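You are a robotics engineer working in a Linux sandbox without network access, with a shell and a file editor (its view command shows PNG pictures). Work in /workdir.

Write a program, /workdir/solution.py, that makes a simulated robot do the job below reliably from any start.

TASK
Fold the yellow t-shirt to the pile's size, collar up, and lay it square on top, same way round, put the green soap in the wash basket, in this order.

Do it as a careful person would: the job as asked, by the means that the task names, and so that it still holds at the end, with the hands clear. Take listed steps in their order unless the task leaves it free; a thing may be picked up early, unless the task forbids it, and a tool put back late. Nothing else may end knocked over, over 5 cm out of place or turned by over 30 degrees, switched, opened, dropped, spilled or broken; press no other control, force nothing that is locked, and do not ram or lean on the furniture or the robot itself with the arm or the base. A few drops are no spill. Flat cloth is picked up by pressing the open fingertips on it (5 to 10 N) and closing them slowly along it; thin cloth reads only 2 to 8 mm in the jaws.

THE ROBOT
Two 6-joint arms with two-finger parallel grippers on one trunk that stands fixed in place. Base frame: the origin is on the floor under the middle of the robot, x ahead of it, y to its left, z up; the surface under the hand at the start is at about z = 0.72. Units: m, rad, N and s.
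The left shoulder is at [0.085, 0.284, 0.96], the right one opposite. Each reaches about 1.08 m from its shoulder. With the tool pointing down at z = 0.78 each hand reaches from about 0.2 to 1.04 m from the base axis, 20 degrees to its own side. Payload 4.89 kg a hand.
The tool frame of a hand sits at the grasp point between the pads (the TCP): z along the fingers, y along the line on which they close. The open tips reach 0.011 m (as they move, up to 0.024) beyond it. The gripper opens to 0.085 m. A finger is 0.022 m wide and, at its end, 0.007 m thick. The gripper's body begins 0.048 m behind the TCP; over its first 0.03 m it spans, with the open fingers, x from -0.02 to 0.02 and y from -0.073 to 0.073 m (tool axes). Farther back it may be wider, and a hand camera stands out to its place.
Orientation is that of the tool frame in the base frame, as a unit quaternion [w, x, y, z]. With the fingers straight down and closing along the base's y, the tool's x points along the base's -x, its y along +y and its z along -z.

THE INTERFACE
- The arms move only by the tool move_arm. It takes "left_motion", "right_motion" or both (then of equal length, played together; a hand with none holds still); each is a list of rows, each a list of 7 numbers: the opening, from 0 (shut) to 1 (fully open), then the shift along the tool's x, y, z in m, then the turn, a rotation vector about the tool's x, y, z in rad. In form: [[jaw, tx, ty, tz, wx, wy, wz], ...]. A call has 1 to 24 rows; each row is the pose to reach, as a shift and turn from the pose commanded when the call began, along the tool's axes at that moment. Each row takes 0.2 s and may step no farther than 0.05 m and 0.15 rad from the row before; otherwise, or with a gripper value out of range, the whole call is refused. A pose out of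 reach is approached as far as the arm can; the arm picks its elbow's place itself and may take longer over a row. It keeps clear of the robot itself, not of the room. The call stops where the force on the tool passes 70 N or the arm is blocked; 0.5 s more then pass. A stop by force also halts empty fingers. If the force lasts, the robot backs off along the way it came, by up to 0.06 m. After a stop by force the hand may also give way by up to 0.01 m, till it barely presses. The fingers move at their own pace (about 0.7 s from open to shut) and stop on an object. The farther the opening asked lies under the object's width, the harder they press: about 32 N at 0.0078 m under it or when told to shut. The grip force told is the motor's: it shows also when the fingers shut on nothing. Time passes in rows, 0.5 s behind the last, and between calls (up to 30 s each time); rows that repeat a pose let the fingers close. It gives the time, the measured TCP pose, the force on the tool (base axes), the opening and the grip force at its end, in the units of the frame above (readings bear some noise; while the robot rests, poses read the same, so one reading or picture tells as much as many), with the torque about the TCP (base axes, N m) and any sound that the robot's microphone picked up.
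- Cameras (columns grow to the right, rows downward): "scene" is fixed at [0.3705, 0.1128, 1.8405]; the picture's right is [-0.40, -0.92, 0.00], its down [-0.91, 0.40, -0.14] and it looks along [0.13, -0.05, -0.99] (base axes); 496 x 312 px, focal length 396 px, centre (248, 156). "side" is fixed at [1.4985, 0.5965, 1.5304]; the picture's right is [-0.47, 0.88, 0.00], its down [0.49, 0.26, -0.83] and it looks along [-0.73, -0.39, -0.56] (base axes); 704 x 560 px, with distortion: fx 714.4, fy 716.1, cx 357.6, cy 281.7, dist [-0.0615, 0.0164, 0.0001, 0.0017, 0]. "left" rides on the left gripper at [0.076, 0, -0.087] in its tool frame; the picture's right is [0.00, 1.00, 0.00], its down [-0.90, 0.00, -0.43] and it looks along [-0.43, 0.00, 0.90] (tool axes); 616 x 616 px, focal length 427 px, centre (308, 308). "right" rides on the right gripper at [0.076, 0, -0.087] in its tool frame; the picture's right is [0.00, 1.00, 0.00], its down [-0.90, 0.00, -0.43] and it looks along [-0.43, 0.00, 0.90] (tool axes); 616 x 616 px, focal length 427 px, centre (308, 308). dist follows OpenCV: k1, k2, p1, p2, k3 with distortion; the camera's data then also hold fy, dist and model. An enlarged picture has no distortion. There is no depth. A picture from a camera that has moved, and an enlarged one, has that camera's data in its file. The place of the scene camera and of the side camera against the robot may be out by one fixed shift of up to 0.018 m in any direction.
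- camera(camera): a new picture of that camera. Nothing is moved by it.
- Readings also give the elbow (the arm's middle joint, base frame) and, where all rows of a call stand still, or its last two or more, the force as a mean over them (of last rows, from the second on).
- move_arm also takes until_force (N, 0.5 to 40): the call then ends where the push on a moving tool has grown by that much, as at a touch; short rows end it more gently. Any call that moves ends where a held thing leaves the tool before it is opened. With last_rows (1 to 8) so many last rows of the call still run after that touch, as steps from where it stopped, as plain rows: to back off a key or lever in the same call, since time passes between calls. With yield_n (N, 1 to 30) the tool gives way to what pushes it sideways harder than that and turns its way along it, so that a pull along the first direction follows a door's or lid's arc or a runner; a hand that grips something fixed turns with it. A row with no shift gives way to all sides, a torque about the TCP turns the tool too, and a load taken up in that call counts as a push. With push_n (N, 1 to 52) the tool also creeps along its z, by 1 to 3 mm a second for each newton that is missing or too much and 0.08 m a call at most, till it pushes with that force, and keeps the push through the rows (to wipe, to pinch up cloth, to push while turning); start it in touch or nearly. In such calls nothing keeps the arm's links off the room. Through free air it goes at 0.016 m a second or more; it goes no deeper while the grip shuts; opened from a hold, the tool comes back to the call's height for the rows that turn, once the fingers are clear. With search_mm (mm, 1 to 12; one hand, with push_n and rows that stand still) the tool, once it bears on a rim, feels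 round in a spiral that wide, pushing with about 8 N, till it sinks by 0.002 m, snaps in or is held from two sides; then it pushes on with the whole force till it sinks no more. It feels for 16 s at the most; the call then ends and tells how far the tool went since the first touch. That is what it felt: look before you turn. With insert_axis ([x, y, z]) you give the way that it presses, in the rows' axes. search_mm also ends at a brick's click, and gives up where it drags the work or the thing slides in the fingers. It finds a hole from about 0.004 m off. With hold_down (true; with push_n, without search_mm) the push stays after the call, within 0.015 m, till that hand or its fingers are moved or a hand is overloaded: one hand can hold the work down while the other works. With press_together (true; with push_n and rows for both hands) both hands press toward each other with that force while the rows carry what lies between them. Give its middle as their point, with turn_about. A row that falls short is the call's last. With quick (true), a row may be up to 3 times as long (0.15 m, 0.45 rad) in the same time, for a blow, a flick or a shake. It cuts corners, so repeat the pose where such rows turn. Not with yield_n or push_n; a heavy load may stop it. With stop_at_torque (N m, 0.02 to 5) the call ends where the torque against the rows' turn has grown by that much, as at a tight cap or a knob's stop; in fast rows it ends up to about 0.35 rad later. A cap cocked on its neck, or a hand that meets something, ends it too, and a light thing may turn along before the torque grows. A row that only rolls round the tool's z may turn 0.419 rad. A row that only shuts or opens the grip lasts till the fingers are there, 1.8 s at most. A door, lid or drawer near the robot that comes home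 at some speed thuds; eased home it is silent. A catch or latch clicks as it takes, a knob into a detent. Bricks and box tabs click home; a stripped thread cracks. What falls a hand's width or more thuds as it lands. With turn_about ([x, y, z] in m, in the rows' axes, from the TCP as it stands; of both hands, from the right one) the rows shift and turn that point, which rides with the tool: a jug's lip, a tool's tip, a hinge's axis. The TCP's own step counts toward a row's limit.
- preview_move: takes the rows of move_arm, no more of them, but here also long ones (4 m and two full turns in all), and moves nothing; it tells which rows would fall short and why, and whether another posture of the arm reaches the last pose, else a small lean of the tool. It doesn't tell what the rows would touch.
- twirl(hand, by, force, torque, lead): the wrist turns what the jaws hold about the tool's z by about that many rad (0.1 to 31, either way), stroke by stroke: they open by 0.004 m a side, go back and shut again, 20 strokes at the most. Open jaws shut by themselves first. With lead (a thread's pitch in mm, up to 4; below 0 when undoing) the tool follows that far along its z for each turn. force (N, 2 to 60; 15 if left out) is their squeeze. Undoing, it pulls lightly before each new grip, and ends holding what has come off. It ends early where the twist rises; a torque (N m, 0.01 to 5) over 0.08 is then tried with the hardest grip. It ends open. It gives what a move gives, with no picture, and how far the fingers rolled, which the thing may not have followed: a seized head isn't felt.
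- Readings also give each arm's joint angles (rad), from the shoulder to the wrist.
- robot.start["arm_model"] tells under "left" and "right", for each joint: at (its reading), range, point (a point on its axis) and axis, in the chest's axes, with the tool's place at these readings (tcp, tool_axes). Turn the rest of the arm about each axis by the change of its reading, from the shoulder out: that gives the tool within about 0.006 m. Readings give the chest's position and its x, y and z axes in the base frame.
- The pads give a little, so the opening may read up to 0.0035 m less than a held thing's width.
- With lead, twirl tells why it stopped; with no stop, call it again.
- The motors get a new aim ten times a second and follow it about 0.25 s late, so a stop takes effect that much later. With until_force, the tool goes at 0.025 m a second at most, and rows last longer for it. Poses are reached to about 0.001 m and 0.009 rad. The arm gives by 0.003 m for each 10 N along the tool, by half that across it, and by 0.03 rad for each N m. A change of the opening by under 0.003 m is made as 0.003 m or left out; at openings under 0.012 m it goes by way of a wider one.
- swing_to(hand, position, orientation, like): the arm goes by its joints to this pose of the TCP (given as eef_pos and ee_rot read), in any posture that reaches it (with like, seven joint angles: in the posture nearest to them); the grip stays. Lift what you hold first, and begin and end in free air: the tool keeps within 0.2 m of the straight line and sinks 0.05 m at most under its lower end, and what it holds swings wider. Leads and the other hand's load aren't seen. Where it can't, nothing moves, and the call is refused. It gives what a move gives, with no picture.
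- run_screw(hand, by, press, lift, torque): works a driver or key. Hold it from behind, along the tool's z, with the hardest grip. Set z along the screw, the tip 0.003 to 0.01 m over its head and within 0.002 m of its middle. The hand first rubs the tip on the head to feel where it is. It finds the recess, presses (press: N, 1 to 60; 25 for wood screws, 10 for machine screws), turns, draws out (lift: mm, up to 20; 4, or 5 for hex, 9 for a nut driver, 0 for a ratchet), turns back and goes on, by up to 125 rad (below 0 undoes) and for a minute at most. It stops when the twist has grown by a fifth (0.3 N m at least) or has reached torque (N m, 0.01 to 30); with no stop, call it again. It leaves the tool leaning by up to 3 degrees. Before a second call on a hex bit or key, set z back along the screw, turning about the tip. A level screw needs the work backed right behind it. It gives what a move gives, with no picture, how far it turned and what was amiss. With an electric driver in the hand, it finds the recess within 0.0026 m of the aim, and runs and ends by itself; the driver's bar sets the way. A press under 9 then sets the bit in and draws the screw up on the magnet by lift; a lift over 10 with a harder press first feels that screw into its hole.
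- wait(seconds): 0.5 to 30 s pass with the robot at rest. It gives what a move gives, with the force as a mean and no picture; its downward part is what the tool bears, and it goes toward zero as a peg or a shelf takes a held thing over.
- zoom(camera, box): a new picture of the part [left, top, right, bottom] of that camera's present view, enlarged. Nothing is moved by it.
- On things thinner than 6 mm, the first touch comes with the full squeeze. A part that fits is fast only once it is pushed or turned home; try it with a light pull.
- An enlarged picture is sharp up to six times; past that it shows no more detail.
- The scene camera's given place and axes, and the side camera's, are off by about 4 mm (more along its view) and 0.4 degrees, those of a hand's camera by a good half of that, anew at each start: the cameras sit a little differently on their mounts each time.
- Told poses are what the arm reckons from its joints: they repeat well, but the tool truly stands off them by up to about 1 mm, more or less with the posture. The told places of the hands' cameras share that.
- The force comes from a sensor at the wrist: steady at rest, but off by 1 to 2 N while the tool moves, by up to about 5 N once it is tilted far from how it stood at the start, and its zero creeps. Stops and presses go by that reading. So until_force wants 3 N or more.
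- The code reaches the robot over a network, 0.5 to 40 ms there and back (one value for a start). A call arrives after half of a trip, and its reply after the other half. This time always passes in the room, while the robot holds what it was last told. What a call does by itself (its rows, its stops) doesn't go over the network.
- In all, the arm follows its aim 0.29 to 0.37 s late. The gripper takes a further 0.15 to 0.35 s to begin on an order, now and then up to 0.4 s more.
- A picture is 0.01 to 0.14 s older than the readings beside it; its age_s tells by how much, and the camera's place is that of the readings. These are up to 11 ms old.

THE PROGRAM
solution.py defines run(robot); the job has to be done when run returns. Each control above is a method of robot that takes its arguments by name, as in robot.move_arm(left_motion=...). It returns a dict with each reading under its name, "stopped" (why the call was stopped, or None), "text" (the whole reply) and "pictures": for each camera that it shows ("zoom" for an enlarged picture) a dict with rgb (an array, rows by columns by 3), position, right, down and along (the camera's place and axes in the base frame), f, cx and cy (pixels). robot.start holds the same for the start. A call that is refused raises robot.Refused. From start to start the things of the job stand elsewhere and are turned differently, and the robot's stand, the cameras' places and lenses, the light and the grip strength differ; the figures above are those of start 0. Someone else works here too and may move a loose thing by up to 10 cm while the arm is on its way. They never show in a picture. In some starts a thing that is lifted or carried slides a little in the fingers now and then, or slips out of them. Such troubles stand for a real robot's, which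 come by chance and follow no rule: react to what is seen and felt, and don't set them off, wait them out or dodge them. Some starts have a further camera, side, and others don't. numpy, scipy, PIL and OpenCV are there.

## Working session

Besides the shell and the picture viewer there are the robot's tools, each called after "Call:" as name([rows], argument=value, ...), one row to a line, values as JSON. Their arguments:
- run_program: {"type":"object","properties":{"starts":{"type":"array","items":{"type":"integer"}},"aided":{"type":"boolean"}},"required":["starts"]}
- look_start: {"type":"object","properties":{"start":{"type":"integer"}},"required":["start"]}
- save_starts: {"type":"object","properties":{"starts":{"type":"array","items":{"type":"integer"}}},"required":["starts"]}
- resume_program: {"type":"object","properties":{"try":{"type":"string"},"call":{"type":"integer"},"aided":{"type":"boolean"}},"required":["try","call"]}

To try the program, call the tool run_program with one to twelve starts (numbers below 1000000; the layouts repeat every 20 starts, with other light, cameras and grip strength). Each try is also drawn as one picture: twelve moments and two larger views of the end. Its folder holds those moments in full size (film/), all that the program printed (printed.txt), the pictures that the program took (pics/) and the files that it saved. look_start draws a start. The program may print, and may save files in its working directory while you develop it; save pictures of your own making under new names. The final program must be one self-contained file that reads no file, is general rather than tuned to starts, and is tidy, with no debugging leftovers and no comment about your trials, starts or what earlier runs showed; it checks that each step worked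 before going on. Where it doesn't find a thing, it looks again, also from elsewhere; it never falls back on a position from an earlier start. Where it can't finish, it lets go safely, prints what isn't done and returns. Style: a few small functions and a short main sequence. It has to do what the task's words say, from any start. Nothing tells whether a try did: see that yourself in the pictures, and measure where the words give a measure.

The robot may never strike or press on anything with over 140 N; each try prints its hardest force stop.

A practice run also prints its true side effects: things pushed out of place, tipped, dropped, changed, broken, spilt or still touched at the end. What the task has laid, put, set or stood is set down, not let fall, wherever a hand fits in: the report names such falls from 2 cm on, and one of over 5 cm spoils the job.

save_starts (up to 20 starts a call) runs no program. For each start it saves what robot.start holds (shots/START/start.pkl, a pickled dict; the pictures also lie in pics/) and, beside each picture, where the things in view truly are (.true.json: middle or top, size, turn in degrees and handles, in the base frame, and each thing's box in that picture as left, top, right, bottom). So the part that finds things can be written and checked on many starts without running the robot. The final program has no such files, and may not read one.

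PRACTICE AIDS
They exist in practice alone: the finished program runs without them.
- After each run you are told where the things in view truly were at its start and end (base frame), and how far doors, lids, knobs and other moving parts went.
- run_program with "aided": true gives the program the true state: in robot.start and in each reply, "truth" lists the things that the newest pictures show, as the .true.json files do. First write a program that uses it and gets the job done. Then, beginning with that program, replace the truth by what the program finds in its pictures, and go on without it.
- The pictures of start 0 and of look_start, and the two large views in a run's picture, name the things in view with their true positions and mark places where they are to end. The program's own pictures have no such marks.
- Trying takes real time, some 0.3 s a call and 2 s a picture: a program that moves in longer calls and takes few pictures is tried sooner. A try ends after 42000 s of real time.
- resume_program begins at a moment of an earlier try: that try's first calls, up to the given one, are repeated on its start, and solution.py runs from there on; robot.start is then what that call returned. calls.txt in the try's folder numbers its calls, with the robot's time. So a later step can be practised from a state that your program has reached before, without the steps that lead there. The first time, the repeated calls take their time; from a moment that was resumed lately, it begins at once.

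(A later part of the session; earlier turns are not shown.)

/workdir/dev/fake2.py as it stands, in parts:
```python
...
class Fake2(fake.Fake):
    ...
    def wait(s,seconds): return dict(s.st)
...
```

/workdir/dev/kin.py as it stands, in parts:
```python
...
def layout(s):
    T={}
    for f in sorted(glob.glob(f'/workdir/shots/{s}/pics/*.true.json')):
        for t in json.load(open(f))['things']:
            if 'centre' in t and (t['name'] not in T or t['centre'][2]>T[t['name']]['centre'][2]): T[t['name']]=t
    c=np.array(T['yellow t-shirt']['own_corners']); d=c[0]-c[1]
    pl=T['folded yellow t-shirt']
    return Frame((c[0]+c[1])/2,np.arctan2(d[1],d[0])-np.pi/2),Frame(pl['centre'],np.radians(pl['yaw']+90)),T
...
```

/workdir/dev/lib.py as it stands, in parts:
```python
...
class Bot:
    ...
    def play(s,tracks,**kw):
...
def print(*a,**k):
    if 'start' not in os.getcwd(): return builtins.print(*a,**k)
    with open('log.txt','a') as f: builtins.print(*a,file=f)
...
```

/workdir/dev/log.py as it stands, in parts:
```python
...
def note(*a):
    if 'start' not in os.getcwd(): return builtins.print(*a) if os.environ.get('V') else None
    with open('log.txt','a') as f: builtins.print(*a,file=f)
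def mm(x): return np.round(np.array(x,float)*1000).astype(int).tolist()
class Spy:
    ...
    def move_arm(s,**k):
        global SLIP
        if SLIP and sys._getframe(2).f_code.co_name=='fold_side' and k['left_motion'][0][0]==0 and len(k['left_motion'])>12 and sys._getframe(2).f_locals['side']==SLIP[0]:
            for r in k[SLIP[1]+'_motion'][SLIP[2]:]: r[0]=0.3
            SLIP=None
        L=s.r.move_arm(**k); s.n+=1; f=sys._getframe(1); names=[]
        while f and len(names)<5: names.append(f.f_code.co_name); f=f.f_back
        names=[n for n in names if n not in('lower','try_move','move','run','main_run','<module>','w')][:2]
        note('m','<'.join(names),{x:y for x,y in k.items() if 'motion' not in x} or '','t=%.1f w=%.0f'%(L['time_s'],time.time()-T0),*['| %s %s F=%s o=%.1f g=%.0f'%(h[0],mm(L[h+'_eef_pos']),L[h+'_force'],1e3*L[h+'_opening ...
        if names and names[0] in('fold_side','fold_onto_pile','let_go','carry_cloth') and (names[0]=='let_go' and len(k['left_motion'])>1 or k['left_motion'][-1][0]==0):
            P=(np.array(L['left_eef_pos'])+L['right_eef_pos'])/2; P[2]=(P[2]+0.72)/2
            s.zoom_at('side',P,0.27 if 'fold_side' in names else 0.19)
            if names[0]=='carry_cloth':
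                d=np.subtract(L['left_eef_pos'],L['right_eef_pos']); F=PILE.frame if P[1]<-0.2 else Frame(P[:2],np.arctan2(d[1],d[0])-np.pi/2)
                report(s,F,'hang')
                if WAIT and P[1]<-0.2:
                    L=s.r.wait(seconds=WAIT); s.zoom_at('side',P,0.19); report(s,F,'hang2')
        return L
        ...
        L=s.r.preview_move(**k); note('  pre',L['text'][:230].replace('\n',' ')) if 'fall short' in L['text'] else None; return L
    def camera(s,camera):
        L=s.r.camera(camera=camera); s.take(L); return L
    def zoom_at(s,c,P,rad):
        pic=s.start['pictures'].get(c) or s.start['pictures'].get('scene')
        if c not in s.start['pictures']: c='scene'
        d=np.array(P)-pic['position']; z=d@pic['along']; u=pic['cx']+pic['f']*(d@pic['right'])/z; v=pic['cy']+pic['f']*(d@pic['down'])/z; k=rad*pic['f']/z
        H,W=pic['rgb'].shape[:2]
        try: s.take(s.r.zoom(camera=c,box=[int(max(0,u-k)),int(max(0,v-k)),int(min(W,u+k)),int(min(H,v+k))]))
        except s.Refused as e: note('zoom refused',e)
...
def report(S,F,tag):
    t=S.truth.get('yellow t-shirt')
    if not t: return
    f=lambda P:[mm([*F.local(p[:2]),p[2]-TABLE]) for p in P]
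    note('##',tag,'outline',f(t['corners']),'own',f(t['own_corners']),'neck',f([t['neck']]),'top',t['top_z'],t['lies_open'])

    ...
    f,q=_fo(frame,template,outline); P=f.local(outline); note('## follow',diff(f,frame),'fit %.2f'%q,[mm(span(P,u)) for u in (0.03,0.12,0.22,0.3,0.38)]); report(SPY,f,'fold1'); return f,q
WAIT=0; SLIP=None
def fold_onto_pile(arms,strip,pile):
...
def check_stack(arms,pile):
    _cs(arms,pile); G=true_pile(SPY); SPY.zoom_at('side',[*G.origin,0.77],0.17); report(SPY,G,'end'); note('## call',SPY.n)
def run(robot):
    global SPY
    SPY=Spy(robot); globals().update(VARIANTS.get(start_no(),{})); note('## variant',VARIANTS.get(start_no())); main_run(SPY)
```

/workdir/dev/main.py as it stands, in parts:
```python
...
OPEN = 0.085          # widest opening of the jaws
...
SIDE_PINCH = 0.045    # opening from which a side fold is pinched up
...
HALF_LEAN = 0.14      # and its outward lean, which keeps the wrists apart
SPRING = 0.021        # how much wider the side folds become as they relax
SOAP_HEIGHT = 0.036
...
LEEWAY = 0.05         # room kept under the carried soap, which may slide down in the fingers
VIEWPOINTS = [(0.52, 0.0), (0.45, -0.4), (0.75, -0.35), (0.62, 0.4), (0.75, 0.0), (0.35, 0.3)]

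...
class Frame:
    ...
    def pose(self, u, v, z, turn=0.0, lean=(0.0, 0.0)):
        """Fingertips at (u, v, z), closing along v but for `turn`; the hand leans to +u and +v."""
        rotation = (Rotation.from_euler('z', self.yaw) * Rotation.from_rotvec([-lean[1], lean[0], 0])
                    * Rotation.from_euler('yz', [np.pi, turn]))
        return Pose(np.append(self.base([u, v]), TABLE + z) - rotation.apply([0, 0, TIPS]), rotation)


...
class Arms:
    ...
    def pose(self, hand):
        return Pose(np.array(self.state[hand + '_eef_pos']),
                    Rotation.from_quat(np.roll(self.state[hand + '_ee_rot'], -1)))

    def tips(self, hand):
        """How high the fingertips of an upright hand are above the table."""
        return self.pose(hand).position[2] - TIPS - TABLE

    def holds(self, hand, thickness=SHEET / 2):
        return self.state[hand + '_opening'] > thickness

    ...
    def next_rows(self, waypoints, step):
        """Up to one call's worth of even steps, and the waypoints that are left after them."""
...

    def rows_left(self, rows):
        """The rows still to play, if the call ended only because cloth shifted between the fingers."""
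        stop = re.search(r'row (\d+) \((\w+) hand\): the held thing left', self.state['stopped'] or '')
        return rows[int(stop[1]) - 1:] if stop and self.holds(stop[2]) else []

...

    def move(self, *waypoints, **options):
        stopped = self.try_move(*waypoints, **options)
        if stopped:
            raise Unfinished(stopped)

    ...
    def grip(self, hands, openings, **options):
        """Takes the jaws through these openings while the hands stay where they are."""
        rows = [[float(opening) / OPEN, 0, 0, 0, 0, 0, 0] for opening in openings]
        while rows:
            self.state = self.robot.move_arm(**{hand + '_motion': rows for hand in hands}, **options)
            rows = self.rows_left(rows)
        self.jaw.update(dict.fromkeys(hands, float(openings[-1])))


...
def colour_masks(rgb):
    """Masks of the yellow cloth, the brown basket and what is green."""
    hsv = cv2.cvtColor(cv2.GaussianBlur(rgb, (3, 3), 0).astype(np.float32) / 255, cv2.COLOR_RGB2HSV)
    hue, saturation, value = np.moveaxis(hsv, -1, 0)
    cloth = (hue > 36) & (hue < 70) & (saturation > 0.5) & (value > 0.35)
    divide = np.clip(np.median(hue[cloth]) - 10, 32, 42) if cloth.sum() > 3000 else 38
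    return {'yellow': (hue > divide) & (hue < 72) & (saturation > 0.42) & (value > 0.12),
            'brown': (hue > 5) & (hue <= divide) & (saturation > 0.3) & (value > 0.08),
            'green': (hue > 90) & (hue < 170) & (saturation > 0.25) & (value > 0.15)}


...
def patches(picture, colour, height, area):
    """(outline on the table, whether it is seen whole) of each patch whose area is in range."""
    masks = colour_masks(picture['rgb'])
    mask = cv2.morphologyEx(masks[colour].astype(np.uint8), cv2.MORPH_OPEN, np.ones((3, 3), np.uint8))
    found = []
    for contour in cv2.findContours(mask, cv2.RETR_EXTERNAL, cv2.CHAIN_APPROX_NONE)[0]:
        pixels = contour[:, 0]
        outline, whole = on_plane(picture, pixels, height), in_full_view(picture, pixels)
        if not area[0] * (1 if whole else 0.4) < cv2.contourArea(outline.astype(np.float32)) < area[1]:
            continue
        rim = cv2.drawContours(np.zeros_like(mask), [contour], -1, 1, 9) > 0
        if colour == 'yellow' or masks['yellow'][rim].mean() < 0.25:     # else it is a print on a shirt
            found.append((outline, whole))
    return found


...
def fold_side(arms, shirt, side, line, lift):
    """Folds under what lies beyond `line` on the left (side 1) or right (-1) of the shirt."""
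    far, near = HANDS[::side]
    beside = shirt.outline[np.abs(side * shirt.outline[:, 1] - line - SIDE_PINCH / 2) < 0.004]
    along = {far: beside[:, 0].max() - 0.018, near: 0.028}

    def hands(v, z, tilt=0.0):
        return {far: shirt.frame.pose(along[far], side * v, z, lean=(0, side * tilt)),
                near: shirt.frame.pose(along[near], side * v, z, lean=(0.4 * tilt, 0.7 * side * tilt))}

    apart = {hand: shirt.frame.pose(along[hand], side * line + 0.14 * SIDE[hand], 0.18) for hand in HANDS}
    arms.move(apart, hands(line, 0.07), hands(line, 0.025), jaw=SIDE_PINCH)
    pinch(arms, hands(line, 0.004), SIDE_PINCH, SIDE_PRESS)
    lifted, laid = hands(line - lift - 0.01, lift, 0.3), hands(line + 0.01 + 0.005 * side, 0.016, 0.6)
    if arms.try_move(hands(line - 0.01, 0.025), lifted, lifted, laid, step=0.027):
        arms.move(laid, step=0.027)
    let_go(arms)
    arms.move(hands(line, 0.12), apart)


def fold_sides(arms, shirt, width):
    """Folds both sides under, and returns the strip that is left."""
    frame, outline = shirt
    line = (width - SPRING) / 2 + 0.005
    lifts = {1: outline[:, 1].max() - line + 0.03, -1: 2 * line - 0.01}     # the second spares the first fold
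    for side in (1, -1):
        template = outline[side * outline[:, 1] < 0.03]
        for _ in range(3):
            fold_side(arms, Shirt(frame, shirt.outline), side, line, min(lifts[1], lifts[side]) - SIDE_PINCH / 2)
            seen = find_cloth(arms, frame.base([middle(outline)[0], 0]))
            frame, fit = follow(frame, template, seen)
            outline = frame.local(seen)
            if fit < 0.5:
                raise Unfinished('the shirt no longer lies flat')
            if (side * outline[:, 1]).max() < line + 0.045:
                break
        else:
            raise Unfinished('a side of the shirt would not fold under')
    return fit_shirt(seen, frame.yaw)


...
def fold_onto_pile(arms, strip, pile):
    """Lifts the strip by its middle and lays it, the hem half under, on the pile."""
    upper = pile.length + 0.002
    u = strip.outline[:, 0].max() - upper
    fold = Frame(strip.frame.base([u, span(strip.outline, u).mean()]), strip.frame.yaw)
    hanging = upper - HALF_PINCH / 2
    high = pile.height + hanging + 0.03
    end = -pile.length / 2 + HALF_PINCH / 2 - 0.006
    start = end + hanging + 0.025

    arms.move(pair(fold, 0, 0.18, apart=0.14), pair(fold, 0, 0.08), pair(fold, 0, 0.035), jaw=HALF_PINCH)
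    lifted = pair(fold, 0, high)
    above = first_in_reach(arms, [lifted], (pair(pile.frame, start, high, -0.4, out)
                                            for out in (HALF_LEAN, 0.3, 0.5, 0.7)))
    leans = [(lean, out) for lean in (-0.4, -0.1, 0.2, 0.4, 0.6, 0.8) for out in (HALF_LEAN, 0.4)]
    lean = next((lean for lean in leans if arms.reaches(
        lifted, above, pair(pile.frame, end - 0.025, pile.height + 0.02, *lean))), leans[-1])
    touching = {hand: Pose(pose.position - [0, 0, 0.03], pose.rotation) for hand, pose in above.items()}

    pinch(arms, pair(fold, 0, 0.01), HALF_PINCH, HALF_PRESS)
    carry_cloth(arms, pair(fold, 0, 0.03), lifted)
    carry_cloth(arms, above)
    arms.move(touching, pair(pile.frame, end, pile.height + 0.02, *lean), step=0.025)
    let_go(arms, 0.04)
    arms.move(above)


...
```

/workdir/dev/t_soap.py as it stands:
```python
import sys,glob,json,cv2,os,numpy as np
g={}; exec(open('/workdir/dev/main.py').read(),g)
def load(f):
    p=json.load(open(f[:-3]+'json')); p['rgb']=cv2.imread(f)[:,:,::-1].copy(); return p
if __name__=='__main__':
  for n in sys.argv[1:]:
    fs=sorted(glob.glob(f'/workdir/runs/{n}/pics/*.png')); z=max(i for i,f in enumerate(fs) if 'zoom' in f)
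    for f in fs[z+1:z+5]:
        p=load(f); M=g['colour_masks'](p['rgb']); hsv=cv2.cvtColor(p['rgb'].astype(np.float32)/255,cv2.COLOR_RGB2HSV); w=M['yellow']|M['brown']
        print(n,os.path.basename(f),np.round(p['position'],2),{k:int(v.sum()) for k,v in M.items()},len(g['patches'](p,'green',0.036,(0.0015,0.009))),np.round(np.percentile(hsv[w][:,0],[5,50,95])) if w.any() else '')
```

```bash
cd /workdir; python - <<'EOF'
s=open('dev/main.py').read()
def rep(a,b):
    global s
    assert s.count(a)==1,(s.count(a),a); s=s.replace(a,b)
a=s.index('    def rows_left'); b=s.index('    def move(self')
s=s[:a]+'''    def play(self, rows, as_motion, **options):
        """Plays rows, and returns why they were stopped; cloth that only shifts in the jaws is no reason."""
        while True:
            self.state = self.robot.move_arm(**as_motion(rows), **options)
            stopped = self.state['stopped']
            slip = re.search(r'row (\\d+) \\((\\w+) hand\\): the held thing left', stopped or '')
            if slip:
                self.state = self.robot.wait(seconds=1)
            if not (slip and self.holds(slip[2])):
                return stopped
            rows = rows[int(slip[1]) - 1:]

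    def try_move(self, *waypoints, step=0.048, jaw=None, **options):
        """Moves, and returns why the robot stopped early, if it did."""
        if jaw is not None:
            self.jaw.update(dict.fromkeys(waypoints[0], jaw))
        stopped = None
        while waypoints and not stopped:
            track, waypoints = self.next_rows(waypoints, step)
            stopped = self.play(track, self.motion, **options)
        return stopped

'''+s[b:]
rep('''        rows = [[float(opening) / OPEN, 0, 0, 0, 0, 0, 0] for opening in openings]
        while rows:
            self.state = self.robot.move_arm(**{hand + '_motion': rows for hand in hands}, **options)
            rows = self.rows_left(rows)
''','''        self.play([[float(opening) / OPEN, 0, 0, 0, 0, 0, 0] for opening in openings],
                  lambda rows: {hand + '_motion': rows for hand in hands}, **options)
''')
rep("cloth = (hue > 36) & (hue < 70) & (saturation > 0.5) & (value > 0.35)","cloth = (hue > 37) & (hue < 70) & (saturation > 0.6) & (value > 0.35)")
rep("divide = np.clip(np.median(hue[cloth]) - 10, 32, 42) if cloth.sum() > 3000 else 38","divide = np.clip(np.median(hue[cloth]) - 9, 32, 42) if cloth.sum() > 3000 else 42")
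rep('''        rim = cv2.drawContours(np.zeros_like(mask), [contour], -1, 1, 9) > 0
        if colour == 'yellow' or masks['yellow'][rim].mean() < 0.25:     # else it is a print on a shirt
''','''        around = cv2.drawContours(np.zeros_like(mask), [contour], -1, 1, 31) > mask
        if colour == 'yellow' or masks['yellow'][around].mean() < 0.6:     # else it is a print on a shirt
''')
rep("if fit < 0.5:","if fit < 0.85:")
rep("SPRING = 0.021 ","SPRING = 0.018 ")
rep('''    lifted, laid = hands(line - lift - 0.01, lift, 0.3), hands(line + 0.01 + 0.005 * side, 0.016, 0.6)
    if arms.try_move(hands(line - 0.01, 0.025), lifted, lifted, laid, step=0.027):
''','''    lifted = hands(max(line - lift - 0.01, -line + 0.01) if side < 0 else line - lift - 0.01, lift, 0.3)
    laid = hands(line + 0.01 + 0.005 * side, 0.016, 0.6)
    radius = 2 * line - SIDE_PINCH / 2 - 0.005
    rising = [hands(radius * np.cos(0.7) - line, radius * np.sin(0.7), 0.15)] if side < 0 and ARC else []
    if arms.try_move(hands(line - 0.01, 0.025), *rising, lifted, lifted, laid, step=0.027):
''')
rep("-1: 2 * line - 0.01}","-1: 2 * line - 0.01 + EXTRA}")
rep("VIEWPOINTS = [","ARC = False\nEXTRA = 0.0\nVIEWPOINTS = [")
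rep("upper = pile.length + 0.002","upper = pile.length + 0.004")
rep("HALF_PINCH / 2 - 0.006","HALF_PINCH / 2 - 0.008")
open('dev/main.py','w').write(s)
s=open('dev/log.py').read()
rep("if n not in('lower',","if n not in('play','lower',")
a=s.index("        global SLIP\n"); b=s.index("        L=s.r.move_arm(**k); s.n+=1")
s=s[:a]+s[b:]
rep("while f and len(names)<5","while f and len(names)<7")
rep("    def camera(s,camera):","    def wait(s,seconds): return s.r.wait(seconds=seconds)\n    def camera(s,camera):")
rep("report(SPY,G,'end'); note","""report(SPY,G,'end')
    if PAT:
        for u,v in ((-0.085,0.06),(-0.085,-0.06),(0.0,0.0)):
            arms.move({'right':pile.frame.pose(u,v,0.13)},{'right':pile.frame.pose(u,v,0.085)},jaw=0.035)
            arms.try_move({'right':pile.frame.pose(u,v,0.04)},step=0.004,until_force=4); note('## pat',mm(arms.tips('right')))
            arms.move({'right':pile.frame.pose(u,v,0.11)})
        _cs(arms,pile); SPY.zoom_at('side',[*G.origin,0.77],0.17); report(SPY,G,'end patted')
    note""")
rep("WAIT=0; SLIP=None","WAIT=0; PAT=False")
open('dev/log.py','w').write(s)
EOF
cat > dev/v1.py <<'EOF'
def V(e,a,**k): return dict(EXTRA=e,ARC=a,**k)
VARIANTS={4000:V(0,False,PAT=True),4001:V(.015,False),4002:V(.03,False,PAT=True),4003:V(0,True),4004:V(.015,True,PAT=True),4005:V(.03,True),
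 4006:V(.015,True),4007:V(.015,False,PAT=True),4008:V(.03,False),4009:V(0,True,PAT=True),4010:V(.015,True),4011:V(.03,True,PAT=True)}
EOF
cat dev/main.py dev/log.py dev/v1.py > solution.py; python dev/fake2.py 4002 4005 4006 4009 4011 2>&1 | grep -v "'w3', 'w3'"; python dev/t_soap.py 010_start1026 010_start3004 010_start3008 | cut -c1-130
```

```text
layout 4002
  t=150 calls 74 soap [0.64 0.38 0.74]
layout 4005
  t=139 calls 68 soap [0.69 0.33 0.74]
layout 4006
  t=141 calls 68 soap [0.69 0.33 0.74]
layout 4009
  t=153 calls 78 soap [0.69 0.43 0.74]
layout 4011
  t=153 calls 76 soap [0.69 0.38 0.74]
010_start1026 102_left.png [0.69 0.33 1.2 ] {'yellow': 44425, 'brown': 66888, 'green': 5966} 1 [27. 31. 42.]
010_start1026 105_left.png [0.69 0.33 1.03] {'yellow': 23999, 'brown': 148718, 'green': 11630} 1 [26. 30. 42.]
010_start1026 108_left.png [0.62 0.4  1.03] {'yellow': 645, 'brown': 146427, 'green': 10554} 1 [26. 30. 33.]
010_start1026 112_left.png [0.69 0.33 1.03] {'yellow': 23877, 'brown': 149248, 'green': 11615} 1 [26. 30. 42.]
010_start3004 099_left.png [0.59 0.43 1.2 ] {'yellow': 39154, 'brown': 63470, 'green': 4487} 1 [30. 35. 47.]
010_start3004 102_left.png [0.59 0.43 1.03] {'yellow': 20886, 'brown': 151729, 'green': 11754} 1 [29. 34. 46.]
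010_start3004 106_left.png [0.62 0.4  1.03] {'yellow': 31127, 'brown': 135261, 'green': 12833} 1 [30. 34. 47.]
010_start3004 109_left.png [0.35 0.3  1.03] {'yellow': 91715, 'brown': 37515, 'green': 6596} 1 [31. 45. 48.]
010_start3008 100_left.png [0.54 0.38 1.2 ] {'yellow': 38485, 'brown': 62833, 'green': 5695} 1 [26. 31. 42.]
010_start3008 103_left.png [0.54 0.38 1.03] {'yellow': 36828, 'brown': 131482, 'green': 11513} 1 [26. 31. 41.]
010_start3008 106_left.png [0.62 0.4  1.02] {'yellow': 16554, 'brown': 101460, 'green': 15971} 2 [27. 31. 39.]
010_start3008 109_left.png [0.55 0.38 1.03] {'yellow': 37518, 'brown': 126158, 'green': 12147} 1 [26. 31. 41.]
```

```bash
cd /workdir; cat > dev/t_all.py <<'EOF'
# regression: old and new masks must give the same patches on the saved pictures; no print may pass as soap
import sys; sys.path.insert(0,'/workdir/dev')
import glob,os,numpy as np,kin,cv2
from t_soap import load,g
old={}; exec(open('/workdir/dev/main_008.py').read(),old)
n=0; worst=0
for d in sorted(glob.glob('/workdir/runs/00[789]_start*')):
    F,G,T=kin.layout(int(d.split('start')[1])%20)
    for f in sorted(glob.glob(d+'/pics/*t.png')):
        if '000_' in f: continue
        p=load(f); n+=1
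        for c,h,a in(('yellow',0.02,(0.028,0.25)),('brown',0.06,(0.035,0.1)),('green',0.036,(0.0015,0.012))):
            A=[o for o,w in old['patches'](p,c,h,a) if w]; B=[o for o,w in g['patches'](p,c,h,a) if w]
            if len(A)!=len(B): print(f[14:],c,len(A),len(B),[(np.round(g['middle'](o),2),round(cv2.contourArea(o.astype('f4')),4)) for o in A+B])
            else:
                for x,y in zip(A,B):
                    e=max(np.abs(x.min(0)-y.min(0)).max(),np.abs(x.max(0)-y.max(0)).max())
                    if e>0.004: print(f[14:],c,'differs',round(e,3))
print(n)
EOF
python dev/t_all.py | tail -30
```

```text
576
```

Call:
run_program(starts=[4000,4001,4002,4003,4004,4005,4006,4007,4008,4009,4010,4011], aided=true)

```text
start 4000: the program ran to its end; ended at 250 s after 182 calls; force stops 0; side effects: none; picture: runs/011_start4000/film.png
truly, at the start (base frame, m): yellow t-shirt middle [0.53, 0.043, 0.722], its own corners (two of the hem, then the upper outer ends) [[0.302, 0.213, 0.722], [0.296, -0.119, 0.722], [0.64, -0.211, 0.723], [0.649, 0.293, 0.723]], the middle of its top edge [0.733, 0.039, 0.722], 100% lying open; green soap middle [0.661, -0.288, 0.738], turned -152.0 degrees; wash basket top [0.59, 0.43, 0.726], turned -90.0 degrees; wash basket middle [0.59, 0.43, 0.75], turned -90.0 degrees; folded yellow t-shirt middle [0.391, -0.33, 0.751], turned -75.0 degrees; folded yellow t-shirt middle [0.405, -0.329, 0.73], turned -78.0 degrees
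truly, at the end (base frame, m): yellow t-shirt middle [0.377, -0.331, 0.773], its own corners (two of the hem, then the upper outer ends) [[0.452, -0.238, 0.766], [0.487, -0.36, 0.768], [0.416, -0.325, 0.768], [0.424, -0.302, 0.767]], the middle of its top edge [0.489, -0.305, 0.763], 29% lying open; green soap middle [0.588, 0.429, 0.744], turned -151.0 degrees; wash basket top [0.59, 0.43, 0.726], turned -90.0 degrees; wash basket middle [0.59, 0.43, 0.75], turned -90.0 degrees; folded yellow t-shirt middle [0.391, -0.33, 0.751], turned -75.0 degrees; folded yellow t-shirt middle [0.405, -0.329, 0.73], turned -78.0 degrees

start 4001: the program ran to its end; ended at 173 s after 116 calls; force stops 0; side effects: none; picture: runs/011_start4001/film.png
truly, at the start (base frame, m): yellow t-shirt middle [0.501, -0.02, 0.722], its own corners (two of the hem, then the upper outer ends) [[0.27, 0.147, 0.722], [0.27, -0.186, 0.722], [0.616, -0.272, 0.723], [0.616, 0.232, 0.723]], the middle of its top edge [0.704, -0.02, 0.722], 100% lying open; green soap middle [0.651, -0.326, 0.738], turned -21.0 degrees; wash basket top [0.59, 0.38, 0.726], turned -90.0 degrees; wash basket middle [0.59, 0.38, 0.75], turned -90.0 degrees; folded yellow t-shirt middle [0.396, -0.424, 0.751], turned -99.0 degrees; folded yellow t-shirt middle [0.404, -0.438, 0.73], turned -102.0 degrees
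truly, at the end (base frame, m): yellow t-shirt middle [0.384, -0.42, 0.773], its own corners (two of the hem, then the upper outer ends) [[0.497, -0.386, 0.769], [0.482, -0.472, 0.771], [0.437, -0.377, 0.779], [0.425, -0.421, 0.782]], the middle of its top edge [0.492, -0.451, 0.769], 28% lying open; green soap middle [0.59, 0.38, 0.744], turned -21.0 degrees; wash basket top [0.59, 0.38, 0.726], turned -90.0 degrees; folded yellow t-shirt middle [0.395, -0.424, 0.751], turned -99.0 degrees; wash basket middle [0.59, 0.38, 0.75], turned -90.0 degrees; folded yellow t-shirt middle [0.404, -0.438, 0.73], turned -102.0 degrees

start 4002: the program ran to its end; ended at 189 s after 124 calls; force stops 0; side effects: none; picture: runs/011_start4002/film.png
truly, at the start (base frame, m): yellow t-shirt middle [0.584, -0.011, 0.722], its own corners (two of the hem, then the upper outer ends) [[0.347, 0.148, 0.722], [0.358, -0.185, 0.722], [0.707, -0.259, 0.723], [0.69, 0.245, 0.723]], the middle of its top edge [0.787, -0.004, 0.722], 100% lying open; green soap middle [0.747, -0.363, 0.738], turned -34.0 degrees; wash basket top [0.64, 0.38, 0.726], turned -90.0 degrees; wash basket middle [0.64, 0.38, 0.75], turned -90.0 degrees; folded yellow t-shirt middle [0.465, -0.451, 0.751], turned -113.0 degrees; folded yellow t-shirt middle [0.47, -0.457, 0.73], turned -115.0 degrees
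truly, at the end (base frame, m): yellow t-shirt middle [0.452, -0.445, 0.774], its own corners (two of the hem, then the upper outer ends) [[0.551, -0.451, 0.77], [0.505, -0.537, 0.765], [0.519, -0.436, 0.785], [0.474, -0.482, 0.766]], the middle of its top edge [0.559, -0.481, 0.763], 29% lying open; green soap middle [0.639, 0.377, 0.744], turned -34.0 degrees; wash basket top [0.64, 0.38, 0.726], turned -90.0 degrees; folded yellow t-shirt middle [0.465, -0.451, 0.751], turned -113.0 degrees; folded yellow t-shirt middle [0.47, -0.457, 0.73], turned -115.0 degrees; wash basket middle [0.64, 0.38, 0.75], turned -90.0 degrees

start 4003: the program ran to its end; ended at 196 s after 124 calls; force stops 0; side effects: none; picture: runs/011_start4003/film.png
truly, at the start (base frame, m): yellow t-shirt middle [0.563, -0.014, 0.722], its own corners (two of the hem, then the upper outer ends) [[0.333, 0.154, 0.722], [0.33, -0.179, 0.722], [0.676, -0.267, 0.723], [0.68, 0.237, 0.723]], the middle of its top edge [0.766, -0.015, 0.722], 100% lying open; green soap middle [0.743, -0.336, 0.738], turned -96.0 degrees; wash basket top [0.64, 0.38, 0.726], turned -90.0 degrees; wash basket middle [0.64, 0.38, 0.75], turned -90.0 degrees; folded yellow t-shirt middle [0.498, -0.425, 0.751], turned -113.0 degrees; folded yellow t-shirt middle [0.503, -0.432, 0.73], turned -116.0 degrees
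truly, at the end (base frame, m): yellow t-shirt middle [0.478, -0.423, 0.775], its own corners (two of the hem, then the upper outer ends) [[0.578, -0.427, 0.776], [0.555, -0.491, 0.768], [0.54, -0.397, 0.781], [0.524, -0.447, 0.771]], the middle of its top edge [0.578, -0.477, 0.763], 28% lying open; green soap middle [0.637, 0.382, 0.744], turned -95.0 degrees; wash basket top [0.64, 0.38, 0.726], turned -90.0 degrees; folded yellow t-shirt middle [0.498, -0.425, 0.751], turned -113.0 degrees; folded yellow t-shirt middle [0.503, -0.432, 0.73], turned -116.0 degrees; wash basket middle [0.64, 0.38, 0.75], turned -90.0 degrees

start 4004: the program ran to its end; ended at 205 s after 125 calls; force stops 0; side effects: none; picture: runs/011_start4004/film.png
truly, at the start (base frame, m): yellow t-shirt middle [0.499, 0.043, 0.722], its own corners (two of the hem, then the upper outer ends) [[0.268, 0.21, 0.722], [0.267, -0.123, 0.722], [0.613, -0.21, 0.723], [0.614, 0.295, 0.723]], the middle of its top edge [0.702, 0.043, 0.722], 100% lying open; green soap middle [0.636, -0.355, 0.738], turned -80.0 degrees; wash basket top [0.59, 0.43, 0.726], turned -90.0 degrees; wash basket middle [0.59, 0.43, 0.75], turned -90.0 degrees; folded yellow t-shirt middle [0.407, -0.399, 0.751], turned -91.0 degrees; folded yellow t-shirt middle [0.417, -0.409, 0.73], turned -94.0 degrees
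truly, at the end (base frame, m): yellow t-shirt middle [0.391, -0.395, 0.773], its own corners (two of the hem, then the upper outer ends) [[0.477, -0.327, 0.764], [0.467, -0.434, 0.765], [0.462, -0.365, 0.776], [0.44, -0.394, 0.767]], the middle of its top edge [0.51, -0.406, 0.763], 30% lying open; green soap middle [0.591, 0.429, 0.744], turned -80.0 degrees; wash basket top [0.59, 0.43, 0.726], turned -90.0 degrees; folded yellow t-shirt middle [0.407, -0.399, 0.751], turned -91.0 degrees; wash basket middle [0.59, 0.43, 0.75], turned -90.0 degrees; folded yellow t-shirt middle [0.417, -0.409, 0.73], turned -94.0 degrees

start 4005: the program ran to its end; ended at 183 s after 122 calls; force stops 0; side effects: none; picture: runs/011_start4005/film.png
truly, at the start (base frame, m): yellow t-shirt middle [0.603, -0.056, 0.722], its own corners (two of the hem, then the upper outer ends) [[0.372, 0.111, 0.722], [0.371, -0.222, 0.722], [0.717, -0.309, 0.723], [0.718, 0.196, 0.723]], the middle of its top edge [0.806, -0.057, 0.722], 100% lying open; green soap middle [0.859, -0.45, 0.738], turned 48.0 degrees; wash basket top [0.69, 0.33, 0.726], turned -90.0 degrees; wash basket middle [0.69, 0.33, 0.75], turned -90.0 degrees; folded yellow t-shirt middle [0.514, -0.459, 0.751], turned -91.0 degrees; folded yellow t-shirt middle [0.525, -0.469, 0.73], turned -94.0 degrees
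truly, at the end (base frame, m): yellow t-shirt middle [0.498, -0.463, 0.776], its own corners (two of the hem, then the upper outer ends) [[0.595, -0.407, 0.774], [0.586, -0.484, 0.774], [0.548, -0.42, 0.783], [0.549, -0.489, 0.779]], the middle of its top edge [0.609, -0.47, 0.763], 27% lying open; green soap middle [0.69, 0.329, 0.744], turned 48.0 degrees; wash basket top [0.69, 0.33, 0.726], turned -90.0 degrees; folded yellow t-shirt middle [0.514, -0.459, 0.751], turned -91.0 degrees; folded yellow t-shirt middle [0.525, -0.469, 0.73], turned -94.0 degrees; wash basket middle [0.69, 0.33, 0.75], turned -90.0 degrees

start 4006: the program ran to its end; ended at 214 s after 141 calls; force stops 0; side effects: none; picture: runs/011_start4006/film.png
truly, at the start (base frame, m): yellow t-shirt middle [0.628, -0.055, 0.722], its own corners (two of the hem, then the upper outer ends) [[0.398, 0.114, 0.722], [0.395, -0.219, 0.722], [0.74, -0.309, 0.723], [0.745, 0.196, 0.723]], the middle of its top edge [0.831, -0.057, 0.722], 100% lying open; green soap middle [0.809, -0.52, 0.738], turned -113.0 degrees; wash basket top [0.69, 0.33, 0.726], turned -90.0 degrees; folded yellow t-shirt middle [0.574, -0.497, 0.751], turned -81.0 degrees; folded yellow t-shirt middle [0.587, -0.498, 0.73], turned -84.0 degrees; wash basket middle [0.69, 0.33, 0.75], turned -90.0 degrees
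truly, at the end (base frame, m): yellow t-shirt middle [0.559, -0.496, 0.774], its own corners (two of the hem, then the upper outer ends) [[0.66, -0.468, 0.773], [0.671, -0.541, 0.766], [0.591, -0.432, 0.783], [0.611, -0.511, 0.778]], the middle of its top edge [0.67, -0.477, 0.77], 28% lying open; green soap middle [0.689, 0.331, 0.744], turned -112.0 degrees; wash basket top [0.69, 0.33, 0.726], turned -90.0 degrees; folded yellow t-shirt middle [0.574, -0.497, 0.751], turned -81.0 degrees; folded yellow t-shirt middle [0.587, -0.498, 0.73], turned -84.0 degrees; wash basket middle [0.69, 0.33, 0.75], turned -90.0 degrees

start 4007: the program did not end by itself; ended at 11702 s after 12925 calls; force stops 0; side effects: none; picture: runs/011_start4007/film.png
truly, at the start (base frame, m): yellow t-shirt middle [0.451, -0.07, 0.722], its own corners (two of the hem, then the upper outer ends) [[0.22, 0.097, 0.722], [0.22, -0.236, 0.722], [0.566, -0.322, 0.723], [0.566, 0.182, 0.723]], the middle of its top edge [0.654, -0.07, 0.722], 100% lying open; green soap middle [0.708, -0.349, 0.738], turned 144.0 degrees; wash basket top [0.54, 0.33, 0.726], turned -90.0 degrees; wash basket middle [0.54, 0.33, 0.75], turned -90.0 degrees; folded yellow t-shirt middle [0.331, -0.493, 0.751], turned -80.0 degrees; folded yellow t-shirt middle [0.344, -0.493, 0.73], turned -83.0 degrees
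truly, at the end (base frame, m): yellow t-shirt middle [0.317, -0.502, 0.775], its own corners (two of the hem, then the upper outer ends) [[0.393, -0.445, 0.764], [0.42, -0.536, 0.766], [0.356, -0.445, 0.785], [0.355, -0.508, 0.766]], the middle of its top edge [0.429, -0.495, 0.763], 28% lying open; green soap middle [0.708, -0.349, 0.738], turned 144.0 degrees; wash basket top [0.54, 0.33, 0.726], turned -90.0 degrees; folded yellow t-shirt middle [0.331, -0.493, 0.751], turned -80.0 degrees; folded yellow t-shirt middle [0.344, -0.493, 0.73], turned -83.0 degrees; wash basket middle [0.54, 0.33, 0.75], turned -90.0 degrees

start 4008: the program ran to its end; ended at 190 s after 132 calls; force stops 0; side effects: none; picture: runs/011_start4008/film.png
truly, at the start (base frame, m): yellow t-shirt middle [0.427, -0.014, 0.722], its own corners (two of the hem, then the upper outer ends) [[0.204, 0.163, 0.722], [0.188, -0.17, 0.722], [0.53, -0.272, 0.723], [0.554, 0.232, 0.723]], the middle of its top edge [0.63, -0.024, 0.722], 100% lying open; green soap middle [0.751, -0.361, 0.738], turned 90.0 degrees; wash basket top [0.54, 0.38, 0.726], turned -90.0 degrees; wash basket middle [0.54, 0.38, 0.75], turned -90.0 degrees; folded yellow t-shirt middle [0.432, -0.402, 0.751], turned -95.0 degrees; folded yellow t-shirt middle [0.442, -0.415, 0.73], turned -97.0 degrees
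truly, at the end (base frame, m): yellow t-shirt middle [0.421, -0.396, 0.775], its own corners (two of the hem, then the upper outer ends) [[0.505, -0.368, 0.776], [0.507, -0.452, 0.766], [0.463, -0.375, 0.777], [0.467, -0.355, 0.789]], the middle of its top edge [0.537, -0.41, 0.763], 29% lying open; green soap middle [0.539, 0.38, 0.744], turned 89.0 degrees; wash basket top [0.54, 0.38, 0.726], turned -90.0 degrees; folded yellow t-shirt middle [0.432, -0.402, 0.751], turned -95.0 degrees; wash basket middle [0.54, 0.38, 0.75], turned -90.0 degrees; folded yellow t-shirt middle [0.442, -0.415, 0.73], turned -97.0 degrees

start 4009: the program ran to its end; ended at 209 s after 134 calls; force stops 0; side effects: none; picture: runs/011_start4009/film.png
truly, at the start (base frame, m): yellow t-shirt middle [0.608, 0.038, 0.722], its own corners (two of the hem, then the upper outer ends) [[0.377, 0.206, 0.722], [0.376, -0.127, 0.722], [0.722, -0.215, 0.723], [0.724, 0.29, 0.723]], the middle of its top edge [0.811, 0.037, 0.722], 100% lying open; green soap middle [0.887, -0.322, 0.738], turned 24.0 degrees; wash basket top [0.69, 0.43, 0.726], turned -90.0 degrees; folded yellow t-shirt middle [0.533, -0.344, 0.751], turned -82.0 degrees; folded yellow t-shirt middle [0.546, -0.346, 0.73], turned -85.0 degrees; wash basket middle [0.69, 0.43, 0.75], turned -90.0 degrees
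truly, at the end (base frame, m): yellow t-shirt middle [0.518, -0.35, 0.774], its own corners (two of the hem, then the upper outer ends) [[0.609, -0.275, 0.768], [0.611, -0.358, 0.772], [0.556, -0.303, 0.781], [0.558, -0.333, 0.768]], the middle of its top edge [0.629, -0.339, 0.763], 28% lying open; green soap middle [0.688, 0.43, 0.744], turned 24.0 degrees; wash basket top [0.69, 0.43, 0.726], turned -90.0 degrees; folded yellow t-shirt middle [0.533, -0.344, 0.751], turned -82.0 degrees; folded yellow t-shirt middle [0.546, -0.346, 0.73], turned -85.0 degrees; wash basket middle [0.69, 0.43, 0.75], turned -90.0 degrees

start 4010: the program ran to its end; ended at 187 s after 114 calls; force stops 0; side effects: none; picture: runs/011_start4010/film.png
truly, at the start (base frame, m): yellow t-shirt middle [0.601, -0.02, 0.722], its own corners (two of the hem, then the upper outer ends) [[0.37, 0.147, 0.722], [0.37, -0.186, 0.722], [0.716, -0.272, 0.723], [0.716, 0.232, 0.723]], the middle of its top edge [0.804, -0.02, 0.722], 100% lying open; green soap middle [0.73, -0.393, 0.738], turned -100.0 degrees; wash basket top [0.69, 0.38, 0.726], turned -90.0 degrees; wash basket middle [0.69, 0.38, 0.75], turned -90.0 degrees; folded yellow t-shirt middle [0.492, -0.407, 0.751], turned -101.0 degrees; folded yellow t-shirt middle [0.5, -0.421, 0.73], turned -103.0 degrees
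truly, at the end (base frame, m): yellow t-shirt middle [0.476, -0.401, 0.776], its own corners (two of the hem, then the upper outer ends) [[0.57, -0.411, 0.768], [0.558, -0.444, 0.767], [0.522, -0.347, 0.778], [0.516, -0.427, 0.771]], the middle of its top edge [0.588, -0.42, 0.763], 26% lying open; green soap middle [0.688, 0.38, 0.744], turned -100.0 degrees; wash basket top [0.69, 0.38, 0.726], turned -90.0 degrees; folded yellow t-shirt middle [0.492, -0.407, 0.751], turned -101.0 degrees; folded yellow t-shirt middle [0.5, -0.421, 0.73], turned -103.0 degrees; wash basket middle [0.69, 0.38, 0.75], turned -90.0 degrees

start 4011: the program ran to its end; ended at 201 s after 127 calls; force stops 0; side effects: none; picture: runs/011_start4011/film.png
truly, at the start (base frame, m): yellow t-shirt middle [0.569, -0.014, 0.722], its own corners (two of the hem, then the upper outer ends) [[0.341, 0.156, 0.722], [0.335, -0.177, 0.722], [0.679, -0.268, 0.723], [0.688, 0.236, 0.723]], the middle of its top edge [0.772, -0.018, 0.722], 100% lying open; green soap middle [0.697, -0.388, 0.738], turned -60.0 degrees; wash basket top [0.69, 0.38, 0.726], turned -90.0 degrees; folded yellow t-shirt middle [0.485, -0.448, 0.751], turned -82.0 degrees; wash basket middle [0.69, 0.38, 0.75], turned -90.0 degrees; folded yellow t-shirt middle [0.499, -0.45, 0.73], turned -85.0 degrees
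truly, at the end (base frame, m): yellow t-shirt middle [0.471, -0.448, 0.774], its own corners (two of the hem, then the upper outer ends) [[0.563, -0.38, 0.769], [0.57, -0.456, 0.771], [0.504, -0.391, 0.782], [0.518, -0.422, 0.767]], the middle of its top edge [0.584, -0.44, 0.764], 28% lying open; green soap middle [0.688, 0.378, 0.744], turned -61.0 degrees; wash basket top [0.69, 0.38, 0.726], turned -90.0 degrees; folded yellow t-shirt middle [0.485, -0.448, 0.751], turned -82.0 degrees; folded yellow t-shirt middle [0.499, -0.45, 0.73], turned -85.0 degrees; wash basket middle [0.69, 0.38, 0.75], turned -90.0 degrees
```

```bash
cd /workdir; ls; ls dev; ls runs | tail -30; wc dev/main.py
```

```text
__pycache__
dev
pics
runs
shots
solution.py
start0
col.py
dry5.py
e1.py
e2.py
e3.py
e4.py
e5.py
endv.py
fake.py
fake2.py
geo.py
k2.py
k3.py
k4.py
kin.py
lib.py
log.py
m_scene0.png
m_scene1.png
m_side0.png
m_side1.png
main.py
main_008.py
mo.py
mont.py
o1.py
s1.py
s2.py
sum.py
t_all.py
t_hue.py
t_soap.py
tr.py
v.png
v1.png
v1.py
v2.png
009_start2013
009_start2015
009_start2016
009_start2018
009_start2019
009_start2022
010_start1021
010_start1026
010_start1034
010_start2000
010_start2005
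010_start2013
010_start3001
010_start3004
010_start3007
010_start3008
010_start3015
010_start3020
011_start4000
011_start4001
011_start4002
011_start4003
011_start4004
011_start4005
011_start4006
011_start4007
011_start4008
011_start4009
011_start4010
011_start4011
  560  3109 26082 dev/main.py
```

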